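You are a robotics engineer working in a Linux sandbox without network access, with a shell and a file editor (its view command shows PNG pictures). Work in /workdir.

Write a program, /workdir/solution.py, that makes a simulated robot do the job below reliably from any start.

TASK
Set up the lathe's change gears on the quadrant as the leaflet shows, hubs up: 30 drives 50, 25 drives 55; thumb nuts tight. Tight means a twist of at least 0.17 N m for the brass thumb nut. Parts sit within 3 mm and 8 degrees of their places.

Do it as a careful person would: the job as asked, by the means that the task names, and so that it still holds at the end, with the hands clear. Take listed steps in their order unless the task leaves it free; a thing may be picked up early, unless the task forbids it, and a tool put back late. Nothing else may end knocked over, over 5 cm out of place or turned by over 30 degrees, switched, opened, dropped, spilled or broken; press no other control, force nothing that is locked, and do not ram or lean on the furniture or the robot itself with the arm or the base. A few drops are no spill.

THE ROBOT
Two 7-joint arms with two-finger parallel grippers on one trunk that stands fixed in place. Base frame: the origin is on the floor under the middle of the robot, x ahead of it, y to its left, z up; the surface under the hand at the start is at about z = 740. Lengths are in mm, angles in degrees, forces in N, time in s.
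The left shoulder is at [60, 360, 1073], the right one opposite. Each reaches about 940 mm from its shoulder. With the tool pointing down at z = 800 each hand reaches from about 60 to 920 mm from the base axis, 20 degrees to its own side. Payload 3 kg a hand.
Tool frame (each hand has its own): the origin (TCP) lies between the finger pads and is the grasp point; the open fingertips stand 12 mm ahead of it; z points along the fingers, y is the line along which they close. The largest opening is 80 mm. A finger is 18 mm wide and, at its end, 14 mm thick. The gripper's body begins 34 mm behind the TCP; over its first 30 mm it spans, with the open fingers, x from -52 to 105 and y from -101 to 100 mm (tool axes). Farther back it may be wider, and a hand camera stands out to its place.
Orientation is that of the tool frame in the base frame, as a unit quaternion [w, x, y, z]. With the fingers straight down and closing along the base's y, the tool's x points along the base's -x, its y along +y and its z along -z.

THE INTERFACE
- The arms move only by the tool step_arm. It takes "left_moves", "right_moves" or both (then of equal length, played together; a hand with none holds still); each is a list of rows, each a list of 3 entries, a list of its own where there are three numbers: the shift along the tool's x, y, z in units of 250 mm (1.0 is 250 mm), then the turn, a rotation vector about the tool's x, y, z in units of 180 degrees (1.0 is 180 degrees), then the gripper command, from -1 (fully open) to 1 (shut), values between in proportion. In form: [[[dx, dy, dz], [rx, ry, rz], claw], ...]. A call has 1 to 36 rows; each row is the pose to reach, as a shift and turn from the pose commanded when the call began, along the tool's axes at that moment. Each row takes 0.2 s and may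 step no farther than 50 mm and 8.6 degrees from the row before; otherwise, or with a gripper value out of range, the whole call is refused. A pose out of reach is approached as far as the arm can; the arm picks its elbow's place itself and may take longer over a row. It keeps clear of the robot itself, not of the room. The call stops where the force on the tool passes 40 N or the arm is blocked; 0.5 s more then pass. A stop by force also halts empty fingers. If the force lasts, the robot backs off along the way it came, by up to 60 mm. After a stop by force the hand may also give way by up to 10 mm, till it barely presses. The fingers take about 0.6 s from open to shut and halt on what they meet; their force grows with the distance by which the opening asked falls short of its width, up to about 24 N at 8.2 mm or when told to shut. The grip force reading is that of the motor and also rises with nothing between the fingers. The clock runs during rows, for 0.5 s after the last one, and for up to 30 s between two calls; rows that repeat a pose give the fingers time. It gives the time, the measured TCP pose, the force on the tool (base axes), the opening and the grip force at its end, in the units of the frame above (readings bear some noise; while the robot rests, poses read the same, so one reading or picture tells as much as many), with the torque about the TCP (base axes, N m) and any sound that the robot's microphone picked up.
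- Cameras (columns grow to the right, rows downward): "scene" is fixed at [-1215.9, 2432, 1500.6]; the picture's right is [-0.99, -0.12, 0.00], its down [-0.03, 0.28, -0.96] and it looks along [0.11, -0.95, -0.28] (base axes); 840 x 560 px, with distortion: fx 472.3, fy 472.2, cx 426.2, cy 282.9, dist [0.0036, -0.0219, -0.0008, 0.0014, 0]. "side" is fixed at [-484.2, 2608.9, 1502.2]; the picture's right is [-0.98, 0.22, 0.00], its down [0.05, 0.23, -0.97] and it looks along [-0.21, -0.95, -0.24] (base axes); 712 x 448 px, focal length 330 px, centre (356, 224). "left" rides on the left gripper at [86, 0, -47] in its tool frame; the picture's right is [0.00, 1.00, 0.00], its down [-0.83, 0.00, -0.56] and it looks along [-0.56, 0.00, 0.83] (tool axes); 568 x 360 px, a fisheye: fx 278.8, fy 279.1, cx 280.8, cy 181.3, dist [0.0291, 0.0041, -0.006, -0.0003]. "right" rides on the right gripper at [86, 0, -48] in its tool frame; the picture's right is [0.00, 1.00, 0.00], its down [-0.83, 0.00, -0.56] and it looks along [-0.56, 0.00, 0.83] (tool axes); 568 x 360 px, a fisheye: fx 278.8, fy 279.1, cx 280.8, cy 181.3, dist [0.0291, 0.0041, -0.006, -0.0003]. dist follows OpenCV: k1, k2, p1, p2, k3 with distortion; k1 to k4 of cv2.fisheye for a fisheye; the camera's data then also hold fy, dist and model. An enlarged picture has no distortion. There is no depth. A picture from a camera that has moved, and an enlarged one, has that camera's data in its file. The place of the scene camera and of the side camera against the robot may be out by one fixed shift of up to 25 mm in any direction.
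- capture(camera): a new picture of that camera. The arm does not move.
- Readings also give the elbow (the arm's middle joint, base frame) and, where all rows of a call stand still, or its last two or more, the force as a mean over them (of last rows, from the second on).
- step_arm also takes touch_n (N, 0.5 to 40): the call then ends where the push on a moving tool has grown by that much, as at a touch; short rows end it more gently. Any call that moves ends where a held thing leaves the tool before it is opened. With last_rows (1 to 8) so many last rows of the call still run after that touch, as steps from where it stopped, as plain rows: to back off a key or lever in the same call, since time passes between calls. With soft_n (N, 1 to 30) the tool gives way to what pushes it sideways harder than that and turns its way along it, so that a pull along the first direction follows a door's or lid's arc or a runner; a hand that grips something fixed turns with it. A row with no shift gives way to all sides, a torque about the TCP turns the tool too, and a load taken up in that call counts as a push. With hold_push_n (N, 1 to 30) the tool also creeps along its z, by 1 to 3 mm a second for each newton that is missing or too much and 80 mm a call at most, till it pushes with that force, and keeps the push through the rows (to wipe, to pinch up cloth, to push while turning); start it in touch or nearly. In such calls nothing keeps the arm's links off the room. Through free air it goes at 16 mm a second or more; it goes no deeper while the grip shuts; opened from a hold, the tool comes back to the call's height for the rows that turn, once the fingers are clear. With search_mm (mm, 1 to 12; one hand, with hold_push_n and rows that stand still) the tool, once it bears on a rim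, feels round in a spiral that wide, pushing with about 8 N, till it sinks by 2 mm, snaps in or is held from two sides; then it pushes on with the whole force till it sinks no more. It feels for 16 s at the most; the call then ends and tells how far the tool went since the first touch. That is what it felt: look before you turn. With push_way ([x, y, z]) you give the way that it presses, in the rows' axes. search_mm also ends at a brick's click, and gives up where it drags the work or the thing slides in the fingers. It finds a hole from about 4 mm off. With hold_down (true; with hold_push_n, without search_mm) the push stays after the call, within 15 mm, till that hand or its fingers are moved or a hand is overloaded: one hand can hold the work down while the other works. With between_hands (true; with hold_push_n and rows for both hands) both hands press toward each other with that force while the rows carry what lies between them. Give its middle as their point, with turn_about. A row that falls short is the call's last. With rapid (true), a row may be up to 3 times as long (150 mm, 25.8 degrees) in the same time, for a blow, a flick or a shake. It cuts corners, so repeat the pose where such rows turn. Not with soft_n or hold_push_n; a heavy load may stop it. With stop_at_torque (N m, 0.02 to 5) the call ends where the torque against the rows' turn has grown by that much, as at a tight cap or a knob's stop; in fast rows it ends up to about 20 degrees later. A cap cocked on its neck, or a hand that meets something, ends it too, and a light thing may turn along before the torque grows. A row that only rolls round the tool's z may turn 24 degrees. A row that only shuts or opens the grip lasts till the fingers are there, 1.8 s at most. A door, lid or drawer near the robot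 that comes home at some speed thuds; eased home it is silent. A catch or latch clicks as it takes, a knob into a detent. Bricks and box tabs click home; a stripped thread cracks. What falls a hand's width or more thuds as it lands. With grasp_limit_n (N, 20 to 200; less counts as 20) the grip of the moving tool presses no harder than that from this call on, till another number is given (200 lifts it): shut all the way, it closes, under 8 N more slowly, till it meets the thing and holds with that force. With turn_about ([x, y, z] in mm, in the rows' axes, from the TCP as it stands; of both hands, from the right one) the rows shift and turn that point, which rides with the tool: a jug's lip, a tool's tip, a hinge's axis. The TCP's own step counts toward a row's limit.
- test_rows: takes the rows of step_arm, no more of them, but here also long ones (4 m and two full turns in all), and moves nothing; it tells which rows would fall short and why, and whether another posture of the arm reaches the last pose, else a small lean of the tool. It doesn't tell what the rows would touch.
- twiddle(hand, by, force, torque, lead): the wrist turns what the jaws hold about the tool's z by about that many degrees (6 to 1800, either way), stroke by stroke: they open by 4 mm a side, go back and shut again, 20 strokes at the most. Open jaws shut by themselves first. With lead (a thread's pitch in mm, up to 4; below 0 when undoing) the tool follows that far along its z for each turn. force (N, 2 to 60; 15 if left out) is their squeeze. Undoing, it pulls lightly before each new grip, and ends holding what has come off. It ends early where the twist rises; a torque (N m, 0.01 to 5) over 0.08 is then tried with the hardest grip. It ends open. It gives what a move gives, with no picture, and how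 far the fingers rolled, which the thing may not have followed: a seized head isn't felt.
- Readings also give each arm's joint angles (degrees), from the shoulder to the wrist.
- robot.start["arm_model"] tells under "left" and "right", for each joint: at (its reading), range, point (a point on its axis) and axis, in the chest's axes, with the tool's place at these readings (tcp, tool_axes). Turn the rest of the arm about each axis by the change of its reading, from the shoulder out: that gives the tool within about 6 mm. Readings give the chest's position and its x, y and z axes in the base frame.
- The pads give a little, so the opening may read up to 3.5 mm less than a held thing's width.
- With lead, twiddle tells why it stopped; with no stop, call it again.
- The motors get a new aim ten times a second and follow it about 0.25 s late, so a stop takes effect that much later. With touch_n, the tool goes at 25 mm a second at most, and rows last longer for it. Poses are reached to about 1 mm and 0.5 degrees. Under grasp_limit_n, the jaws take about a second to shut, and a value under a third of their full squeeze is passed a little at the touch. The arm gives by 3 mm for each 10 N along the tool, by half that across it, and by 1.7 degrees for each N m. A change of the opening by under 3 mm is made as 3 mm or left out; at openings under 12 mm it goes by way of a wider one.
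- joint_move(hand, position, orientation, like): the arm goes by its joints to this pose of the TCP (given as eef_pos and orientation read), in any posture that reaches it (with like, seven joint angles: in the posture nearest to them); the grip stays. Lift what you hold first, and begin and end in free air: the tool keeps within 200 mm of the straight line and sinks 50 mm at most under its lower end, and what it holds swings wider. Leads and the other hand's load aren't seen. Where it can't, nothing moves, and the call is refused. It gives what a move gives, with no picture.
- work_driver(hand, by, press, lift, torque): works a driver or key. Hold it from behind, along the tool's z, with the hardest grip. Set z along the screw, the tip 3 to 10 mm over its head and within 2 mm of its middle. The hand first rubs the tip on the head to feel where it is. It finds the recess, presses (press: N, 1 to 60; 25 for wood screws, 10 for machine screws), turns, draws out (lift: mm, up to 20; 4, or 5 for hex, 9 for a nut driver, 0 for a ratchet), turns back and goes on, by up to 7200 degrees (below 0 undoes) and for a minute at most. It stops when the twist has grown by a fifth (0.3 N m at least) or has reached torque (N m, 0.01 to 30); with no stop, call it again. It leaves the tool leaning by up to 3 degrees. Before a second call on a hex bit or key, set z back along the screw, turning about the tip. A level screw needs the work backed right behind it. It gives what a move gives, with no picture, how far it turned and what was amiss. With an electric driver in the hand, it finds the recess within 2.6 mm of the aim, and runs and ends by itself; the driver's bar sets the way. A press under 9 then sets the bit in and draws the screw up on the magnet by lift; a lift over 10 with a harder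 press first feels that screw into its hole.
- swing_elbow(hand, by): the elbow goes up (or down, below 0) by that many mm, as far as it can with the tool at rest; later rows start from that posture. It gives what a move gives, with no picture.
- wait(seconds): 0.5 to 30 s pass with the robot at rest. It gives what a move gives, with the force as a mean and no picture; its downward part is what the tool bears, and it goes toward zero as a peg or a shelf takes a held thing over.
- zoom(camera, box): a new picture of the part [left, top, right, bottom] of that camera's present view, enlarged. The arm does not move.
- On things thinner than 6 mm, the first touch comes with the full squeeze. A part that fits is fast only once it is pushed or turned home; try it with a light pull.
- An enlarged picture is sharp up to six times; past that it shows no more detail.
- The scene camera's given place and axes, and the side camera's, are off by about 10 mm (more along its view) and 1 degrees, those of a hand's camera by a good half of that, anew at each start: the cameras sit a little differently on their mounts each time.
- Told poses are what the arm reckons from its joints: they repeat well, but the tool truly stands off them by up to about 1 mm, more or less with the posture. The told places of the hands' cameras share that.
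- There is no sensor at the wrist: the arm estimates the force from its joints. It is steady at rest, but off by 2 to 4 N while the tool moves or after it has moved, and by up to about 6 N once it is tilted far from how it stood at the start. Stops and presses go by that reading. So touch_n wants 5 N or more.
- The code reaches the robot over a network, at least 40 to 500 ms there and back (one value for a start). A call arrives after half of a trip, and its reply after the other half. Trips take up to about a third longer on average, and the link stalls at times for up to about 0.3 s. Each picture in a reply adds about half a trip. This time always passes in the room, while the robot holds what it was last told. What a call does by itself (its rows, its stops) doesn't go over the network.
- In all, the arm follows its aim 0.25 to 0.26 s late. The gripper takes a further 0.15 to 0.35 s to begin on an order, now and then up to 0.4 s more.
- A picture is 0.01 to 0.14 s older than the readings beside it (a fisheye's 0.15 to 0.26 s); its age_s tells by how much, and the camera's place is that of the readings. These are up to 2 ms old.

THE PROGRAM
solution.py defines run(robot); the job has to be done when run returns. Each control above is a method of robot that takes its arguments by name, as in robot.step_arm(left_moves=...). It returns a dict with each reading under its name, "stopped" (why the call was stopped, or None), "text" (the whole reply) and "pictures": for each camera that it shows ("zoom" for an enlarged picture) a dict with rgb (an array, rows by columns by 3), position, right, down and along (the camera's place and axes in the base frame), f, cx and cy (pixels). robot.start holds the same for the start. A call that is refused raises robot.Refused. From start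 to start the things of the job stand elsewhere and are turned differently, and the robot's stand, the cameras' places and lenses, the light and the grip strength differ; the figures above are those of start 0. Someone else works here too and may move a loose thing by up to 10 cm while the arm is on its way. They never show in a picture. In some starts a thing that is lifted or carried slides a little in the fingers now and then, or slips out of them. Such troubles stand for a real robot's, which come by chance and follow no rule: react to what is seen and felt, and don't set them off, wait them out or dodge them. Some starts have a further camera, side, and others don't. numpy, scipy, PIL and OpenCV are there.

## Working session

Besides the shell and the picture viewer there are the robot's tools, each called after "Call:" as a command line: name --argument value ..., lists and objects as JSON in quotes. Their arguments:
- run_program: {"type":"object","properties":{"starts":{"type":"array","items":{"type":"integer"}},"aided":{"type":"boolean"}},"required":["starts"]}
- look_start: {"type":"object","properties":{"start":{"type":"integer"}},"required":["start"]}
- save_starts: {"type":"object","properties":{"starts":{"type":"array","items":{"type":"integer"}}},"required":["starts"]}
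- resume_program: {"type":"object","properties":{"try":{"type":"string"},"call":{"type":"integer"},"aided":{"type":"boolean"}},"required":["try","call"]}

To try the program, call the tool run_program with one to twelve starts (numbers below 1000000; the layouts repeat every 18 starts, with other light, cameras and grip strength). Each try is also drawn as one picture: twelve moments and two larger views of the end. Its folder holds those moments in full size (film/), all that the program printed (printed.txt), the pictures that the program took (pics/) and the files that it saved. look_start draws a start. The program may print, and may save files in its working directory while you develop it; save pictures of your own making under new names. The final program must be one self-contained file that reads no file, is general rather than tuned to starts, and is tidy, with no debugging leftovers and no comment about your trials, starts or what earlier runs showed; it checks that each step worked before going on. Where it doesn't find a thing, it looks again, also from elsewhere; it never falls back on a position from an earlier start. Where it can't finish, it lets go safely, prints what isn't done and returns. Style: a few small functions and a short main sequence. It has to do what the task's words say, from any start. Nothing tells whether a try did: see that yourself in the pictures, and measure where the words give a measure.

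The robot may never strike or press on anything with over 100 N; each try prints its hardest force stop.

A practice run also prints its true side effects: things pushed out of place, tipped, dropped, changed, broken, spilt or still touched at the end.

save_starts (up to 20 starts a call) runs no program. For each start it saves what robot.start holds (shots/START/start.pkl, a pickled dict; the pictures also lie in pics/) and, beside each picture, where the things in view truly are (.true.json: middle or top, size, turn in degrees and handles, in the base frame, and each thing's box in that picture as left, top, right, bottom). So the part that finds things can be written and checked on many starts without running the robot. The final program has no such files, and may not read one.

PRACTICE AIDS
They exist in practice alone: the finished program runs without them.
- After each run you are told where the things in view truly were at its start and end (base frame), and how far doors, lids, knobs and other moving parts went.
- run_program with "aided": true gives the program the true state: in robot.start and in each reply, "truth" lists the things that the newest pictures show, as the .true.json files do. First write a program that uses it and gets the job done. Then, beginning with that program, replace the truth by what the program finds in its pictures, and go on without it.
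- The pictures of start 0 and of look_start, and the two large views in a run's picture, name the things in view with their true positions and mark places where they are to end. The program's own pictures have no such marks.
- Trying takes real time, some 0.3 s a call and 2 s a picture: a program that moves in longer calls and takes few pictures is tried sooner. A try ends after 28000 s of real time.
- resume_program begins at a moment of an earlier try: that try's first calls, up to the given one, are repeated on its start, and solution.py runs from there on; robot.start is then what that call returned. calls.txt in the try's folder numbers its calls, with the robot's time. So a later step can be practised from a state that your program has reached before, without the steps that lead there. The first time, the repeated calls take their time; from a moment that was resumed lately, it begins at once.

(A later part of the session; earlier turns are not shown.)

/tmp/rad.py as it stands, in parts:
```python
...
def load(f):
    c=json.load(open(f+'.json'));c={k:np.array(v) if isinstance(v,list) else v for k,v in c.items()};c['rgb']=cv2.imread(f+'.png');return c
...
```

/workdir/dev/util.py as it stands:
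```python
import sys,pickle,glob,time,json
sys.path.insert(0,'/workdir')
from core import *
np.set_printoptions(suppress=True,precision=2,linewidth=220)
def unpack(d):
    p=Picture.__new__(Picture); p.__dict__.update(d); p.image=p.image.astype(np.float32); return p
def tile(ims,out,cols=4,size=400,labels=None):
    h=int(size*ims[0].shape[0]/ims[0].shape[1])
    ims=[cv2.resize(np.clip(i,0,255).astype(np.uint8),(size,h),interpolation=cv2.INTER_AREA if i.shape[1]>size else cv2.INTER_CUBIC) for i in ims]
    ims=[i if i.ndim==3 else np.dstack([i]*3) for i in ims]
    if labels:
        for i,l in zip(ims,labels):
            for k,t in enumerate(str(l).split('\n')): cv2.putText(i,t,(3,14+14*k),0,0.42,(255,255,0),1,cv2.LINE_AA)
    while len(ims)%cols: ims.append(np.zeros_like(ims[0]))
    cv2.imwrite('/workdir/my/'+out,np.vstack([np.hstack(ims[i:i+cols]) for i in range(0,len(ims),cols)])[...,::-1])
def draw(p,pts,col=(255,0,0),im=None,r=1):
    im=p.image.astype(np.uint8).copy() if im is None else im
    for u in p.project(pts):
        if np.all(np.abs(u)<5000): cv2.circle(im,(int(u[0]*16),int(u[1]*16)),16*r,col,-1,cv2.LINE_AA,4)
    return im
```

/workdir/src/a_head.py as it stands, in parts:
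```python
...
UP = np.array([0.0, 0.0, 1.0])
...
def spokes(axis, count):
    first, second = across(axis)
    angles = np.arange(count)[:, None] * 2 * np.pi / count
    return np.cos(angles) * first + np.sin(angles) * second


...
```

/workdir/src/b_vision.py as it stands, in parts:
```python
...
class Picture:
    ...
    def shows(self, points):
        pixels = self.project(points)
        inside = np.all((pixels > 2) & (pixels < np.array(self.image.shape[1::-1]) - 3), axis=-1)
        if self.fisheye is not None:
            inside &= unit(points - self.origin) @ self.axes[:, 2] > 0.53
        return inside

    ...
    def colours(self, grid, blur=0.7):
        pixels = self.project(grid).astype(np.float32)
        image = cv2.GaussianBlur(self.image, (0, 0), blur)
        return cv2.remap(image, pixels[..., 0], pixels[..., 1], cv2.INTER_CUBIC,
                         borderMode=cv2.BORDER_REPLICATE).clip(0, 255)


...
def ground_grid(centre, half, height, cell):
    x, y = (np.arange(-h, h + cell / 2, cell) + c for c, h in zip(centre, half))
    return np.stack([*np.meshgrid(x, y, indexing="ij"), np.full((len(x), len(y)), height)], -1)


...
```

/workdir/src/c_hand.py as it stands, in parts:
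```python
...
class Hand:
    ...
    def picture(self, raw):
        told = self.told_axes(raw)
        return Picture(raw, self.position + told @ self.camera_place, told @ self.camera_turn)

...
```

View /workdir/my/a.png

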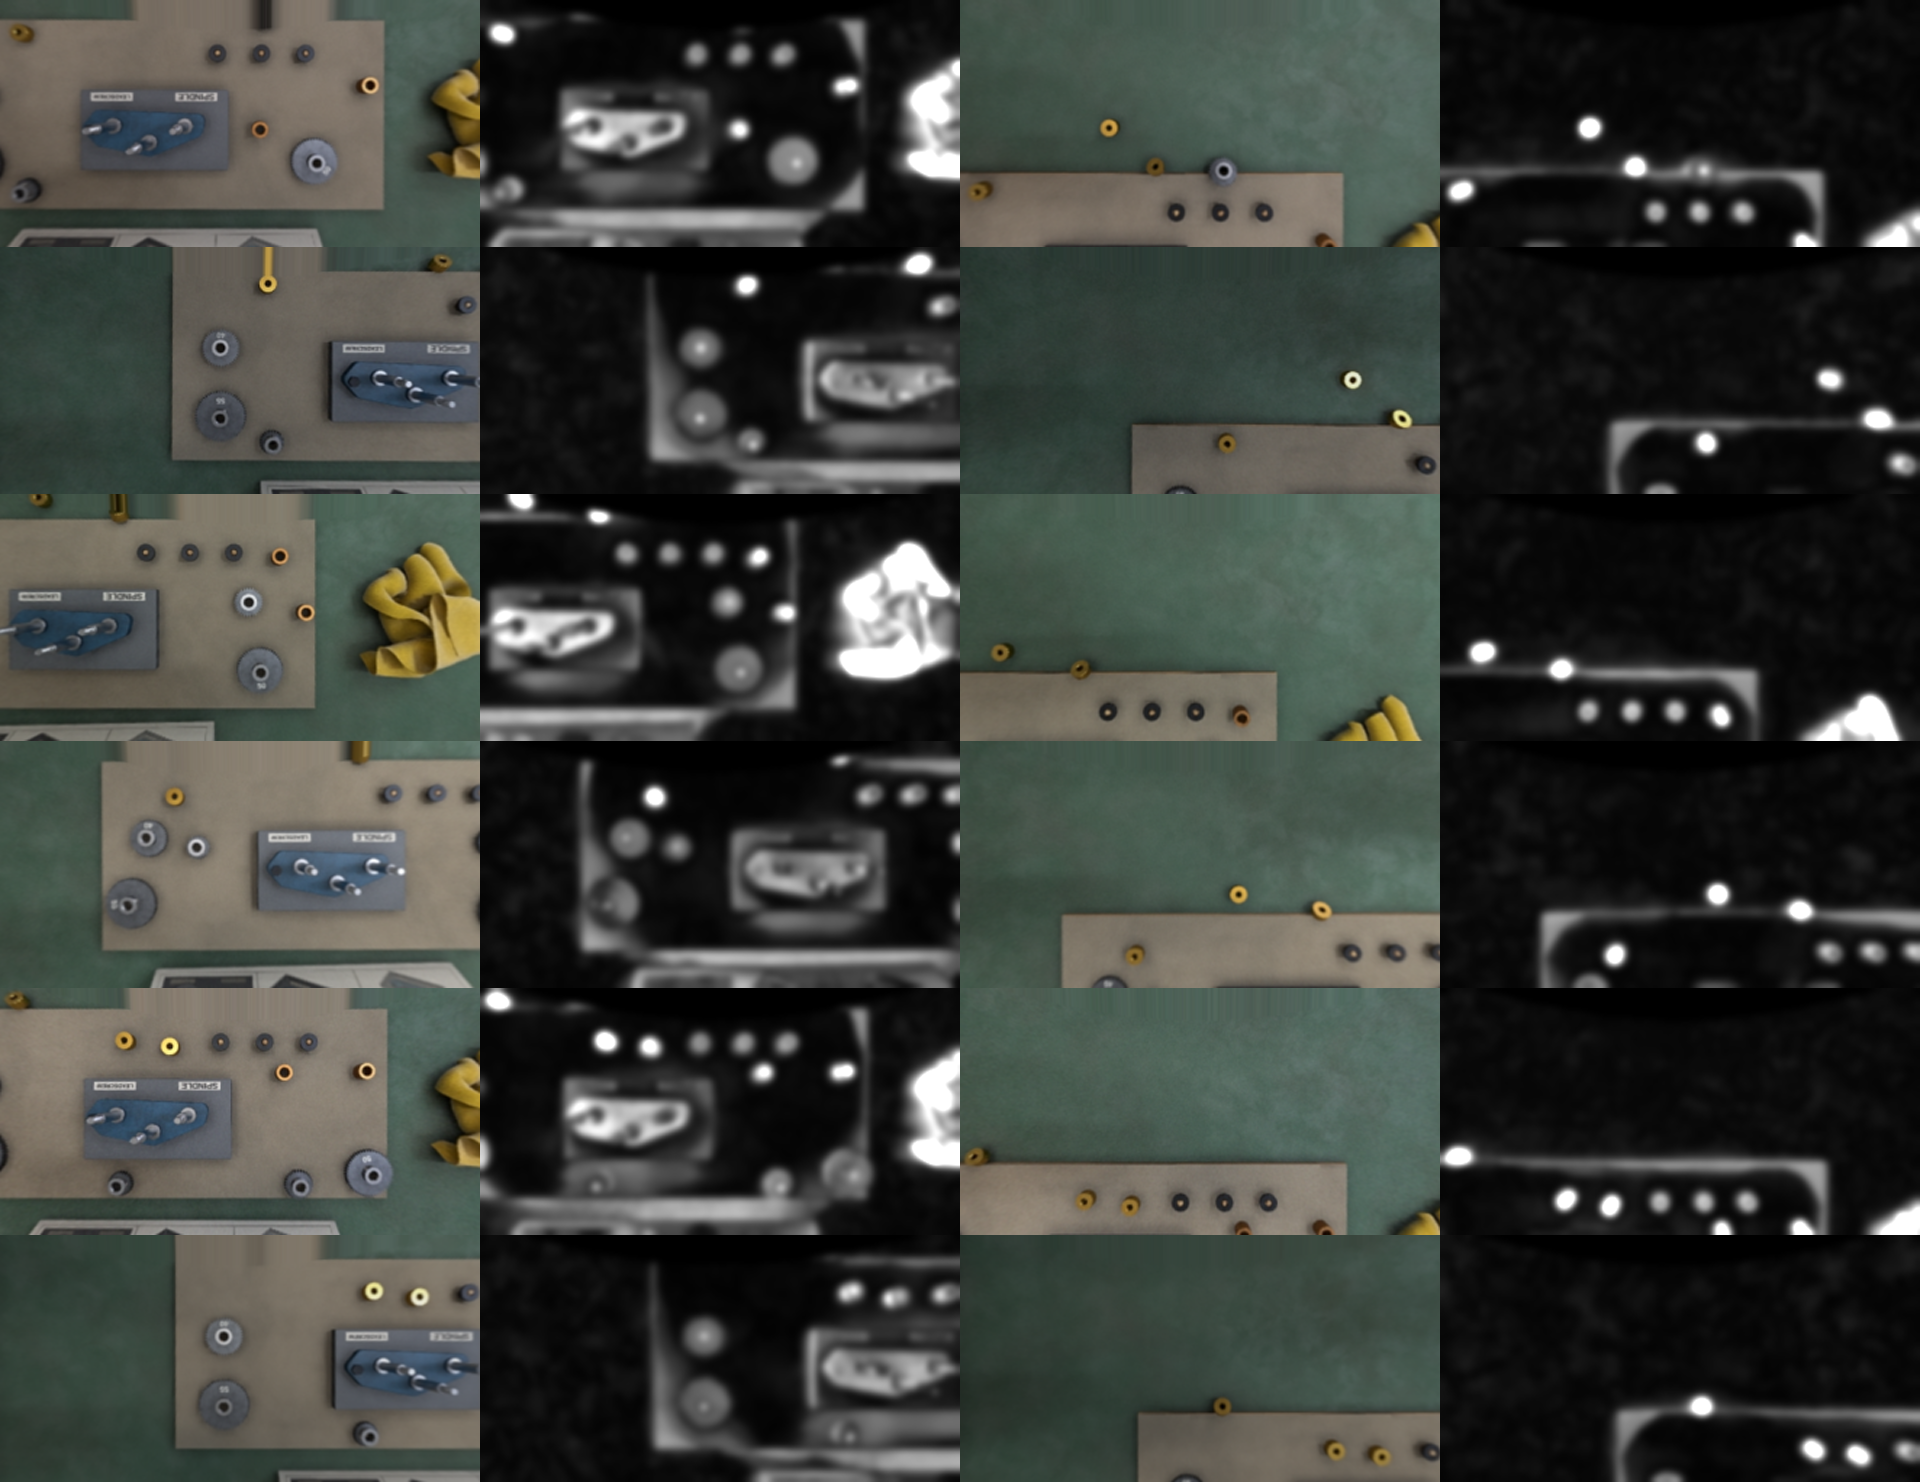

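```bash
cd /workdir && cat > /tmp/b.py <<'E'
import sys; sys.path.insert(0,'/workdir/dev')
from util import *
def contrast(picture, grid):
    shade=lambda pts: np.sqrt(picture.colours(pts,1.0)+10)
    middle=shade(grid)
    return np.min([np.linalg.norm(shade(grid+9*o)-middle,axis=-1) for o in spokes(UP,12)],0)
ims=[]
from scipy.ndimage import maximum_filter
for f in ('013_start21','013_start30','013_start35'):
  D=pickle.load(open(f'runs/{f}/data.pkl','rb'))
  T=np.array([d[3]['centre'] for d in D if d[0]=='far'])
  for d in D:
    if d[0]!='survey': continue
    p=unpack(d[2])
    grid=ground_grid((p.origin[0]+30,p.origin[1]),(170,330),760,1.5)
    t=time.time();c=contrast(p,grid)*p.shows(grid);t=time.time()-t
    ims+= [p.colours(grid),np.dstack([c*60]*3)]
    pk=(c==maximum_filter(c,15))&(c>0.5)
    q=d[3]['centre']
    o=np.argsort(-c[pk]); s=''
    for g,v in zip(grid[pk][o],c[pk][o]):
        dd=np.linalg.norm(T[:,:2]-g[:2],axis=1).min()
        s+=f' {v:.1f}'+('T' if dd<14 else 'q' if (abs(g-q)[:2]<[60,105]).all() else 'l' if g[0]>q[0]+125 else 'd' if g[1]>q[1]+360 else '?')
    print(round(t,1),s)
tile(ims,'a.png',4,480)
E
python3 /tmp/b.py
```

```text
0.4  13.7T 12.3T 7.4T 6.5T 6.4T 5.4q 5.3T 5.0q 4.4T 4.1T 3.1q 2.9q 2.5T 2.5q 2.3d 2.3d 2.2d 2.2q 2.2q 2.2d 2.1q 2.0q 2.0l 2.0l 2.0l 1.9l 1.9l 1.9d 1.8d 1.8d 1.8l 1.8d 1.7q 1.7d 1.6l 1.5? 1.5d 1.4d 1.4l 1.4l 1.4? 1.4l 1.4d 1.3d 1.3q 1.3q 1.2? 1.2d 1.2l 1.2d 1.2d 1.0? 1.0? 1.0? 1.0l 1.0? 1.0? 1.0d 1.0? 1.0? 0.9? 0.8q 0.8q 0.7? 0.6q 0.6? 0.5? 0.5?
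0.3  13.9T 11.3T 7.9T 7.8T 7.7T 6.2T 5.8T 4.4T 2.7? 1.9d 1.7d 1.4q 1.4q 1.3? 1.2d 1.2? 1.2? 0.8d 0.8?
0.3  12.0T 12.0T 9.0T 8.4T 7.5q 7.3q 7.2q 6.5q 6.0q 5.6q 5.0q 4.8q 4.5T 4.2? 4.0? 3.2T 2.6l 2.3q 2.3q 2.3l 2.2l 2.2q 2.0? 2.0q 1.8l 1.6q 1.6q 1.5l 1.4q 1.4q 1.4? 1.4q 1.4q 1.2q 1.2? 1.2q 1.2q 1.0q 1.0q 1.0? 0.9? 0.8? 0.8q 0.7? 0.7? 0.6l 0.6q 0.6? 0.6q 0.6? 0.5? 0.5l 0.5?
0.3  15.6T 12.2T 9.5T 4.8T 4.4? 1.4? 1.4? 1.2? 0.7? 0.6? 0.6? 0.6?
0.4  13.0T 10.3T 10.2T 9.0T 6.7T 6.1T 5.5T 5.2T 4.3q 3.7q 3.6d 3.4d 3.2q 3.0d 3.0d 2.9? 2.8q 2.7d 2.6d 2.5q 2.5q 2.5d 2.4q 2.4d 2.4T 2.2d 2.2d 2.2l 2.1d 2.1d 2.1d 2.0? 2.0d 2.0d 2.0d 1.9d 1.9q 1.8d 1.8d 1.8q 1.7q 1.6d 1.6d 1.6d 1.5l 1.5q 1.5d 1.5d 1.5? 1.4d 1.4d 1.4d 1.4q 1.3d 1.3d 1.3l 1.2q 1.2d 1.2q 1.2d 1.1? 1.1q 1.1? 1.1? 1.0q 1.0? 0.9q 0.8l 0.8? 0.8l 0.8q 0.7q 0.7q 0.6q 0.6q 0.6? 0.6l 0.6q 0.6l 0.5l 0.5? 0.5q 0.5l 0.5l 0.5? 0.5l 0.5q
0.3  8.9T 7.5T 7.3T 7.1T 7.0T 5.8T 2.7d 2.5d 2.2? 2.1d 1.9? 1.8d 1.8d 1.6d 1.2? 1.2d 1.2d 1.1d 1.1? 1.0? 0.7? 0.5d
0.3  11.0T 9.0T 8.0T 7.8q 7.4T 5.8q 5.5q 5.0q 5.0q 5.0q 4.1q 3.3l 3.3T 3.2? 3.1l 3.0q 3.0? 3.0l 2.9l 2.9? 2.8l 2.7q 2.6? 2.6q 2.0T 2.0l 2.0? 2.0q 1.9l 1.8T 1.8l 1.7? 1.7q 1.6l 1.6? 1.6? 1.4q 1.3? 1.3q 1.3l 1.3l 1.3l 1.1l 1.1q 1.0? 1.0? 1.0? 1.0q 0.9? 0.9? 0.9? 0.9? 0.8? 0.8? 0.8q 0.7? 0.7q 0.7? 0.7q 0.6l 0.6? 0.6? 0.6l 0.6? 0.6l 0.6q 0.6q 0.6l 0.6l 0.5q 0.5l 0.5q
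0.4  11.1T 8.6T 6.8T 5.1T 4.3? 3.5T 2.9? 2.5T 2.1? 1.9? 1.4q 1.4? 1.0? 1.0q 0.9?
0.3  14.3T 13.6T 11.3T 10.8T 10.5T 10.0T 7.9T 6.5T 5.5T 4.9q 4.6T 3.8q 3.5? 3.1q 3.0q 2.8q 2.7T 2.7T 2.6d 2.6? 2.5d 2.5q 2.5d 2.4q 2.3q 2.2d 2.1d 2.1l 2.1l 2.0l 2.0q 2.0d 2.0l 2.0l 1.9d 1.9? 1.9q 1.8? 1.8d 1.8d 1.8l 1.7? 1.7q 1.7d 1.6d 1.6? 1.4l 1.4? 1.4d 1.3? 1.3? 1.3? 1.2d 1.2d 1.1? 1.1q 1.1? 1.1d 1.1? 1.1l 1.1? 1.1? 1.1? 1.0? 1.0? 1.0q 1.0q 0.9? 0.8? 0.7? 0.6? 0.6? 0.5? 0.5q
0.3  8.8T 8.8T 8.3T 8.0T 7.0T 6.8T 6.8T 5.2T 2.4d 2.1? 2.1? 1.8? 1.8? 1.7? 1.7d 1.5d 1.4? 1.4? 1.4? 1.1d 1.0d 0.9?
0.3  14.2T 12.4T 12.4T 9.7T 6.9T 6.1q 6.0q 6.0q 5.5q 5.3q 5.1q 4.1q 3.8q 3.5? 3.3? 2.6q 2.6q 2.5T 2.3l 1.9q 1.8q 1.6? 1.6q 1.5q 1.5l 1.4l 1.4q 1.4q 1.2q 1.2l 1.2? 1.2q 1.2? 1.1l 1.1q 1.0q 1.0q 0.9? 0.8q 0.8? 0.8? 0.7? 0.7? 0.6? 0.6l 0.6? 0.5q
0.4  8.7T 8.3T 7.1T 4.7? 3.9T 1.8? 0.7? 0.7? 0.6? 0.5?
```

```bash
cd /workdir && python3 - <<'E'
import cv2,numpy as np
ims=[]
for s in (3,12):
    a=cv2.imread(f'shots/{s}/pics/000_scene.png'); ims.append(cv2.resize(a[100:400,0:400],None,fx=2,fy=2,interpolation=cv2.INTER_CUBIC))
cv2.imwrite('my/a.png',np.hstack(ims))
E
cat runs/013_start21/calls.txt | head -20
```

```text
1 2.6 s step_arm
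2 4.9 s step_arm
3 7.6 s step_arm
4 8.0 s capture
5 8.7 s zoom
6 14.1 s step_arm
7 14.5 s zoom
8 18.7 s step_arm
9 19.1 s zoom
10 22.8 s step_arm
11 23.1 s zoom
12 27.6 s step_arm
13 28.0 s zoom
14 31.4 s step_arm
15 31.9 s zoom
16 36.1 s step_arm
17 36.5 s zoom
18 40.1 s step_arm
19 40.6 s capture
20 41.3 s zoom
```

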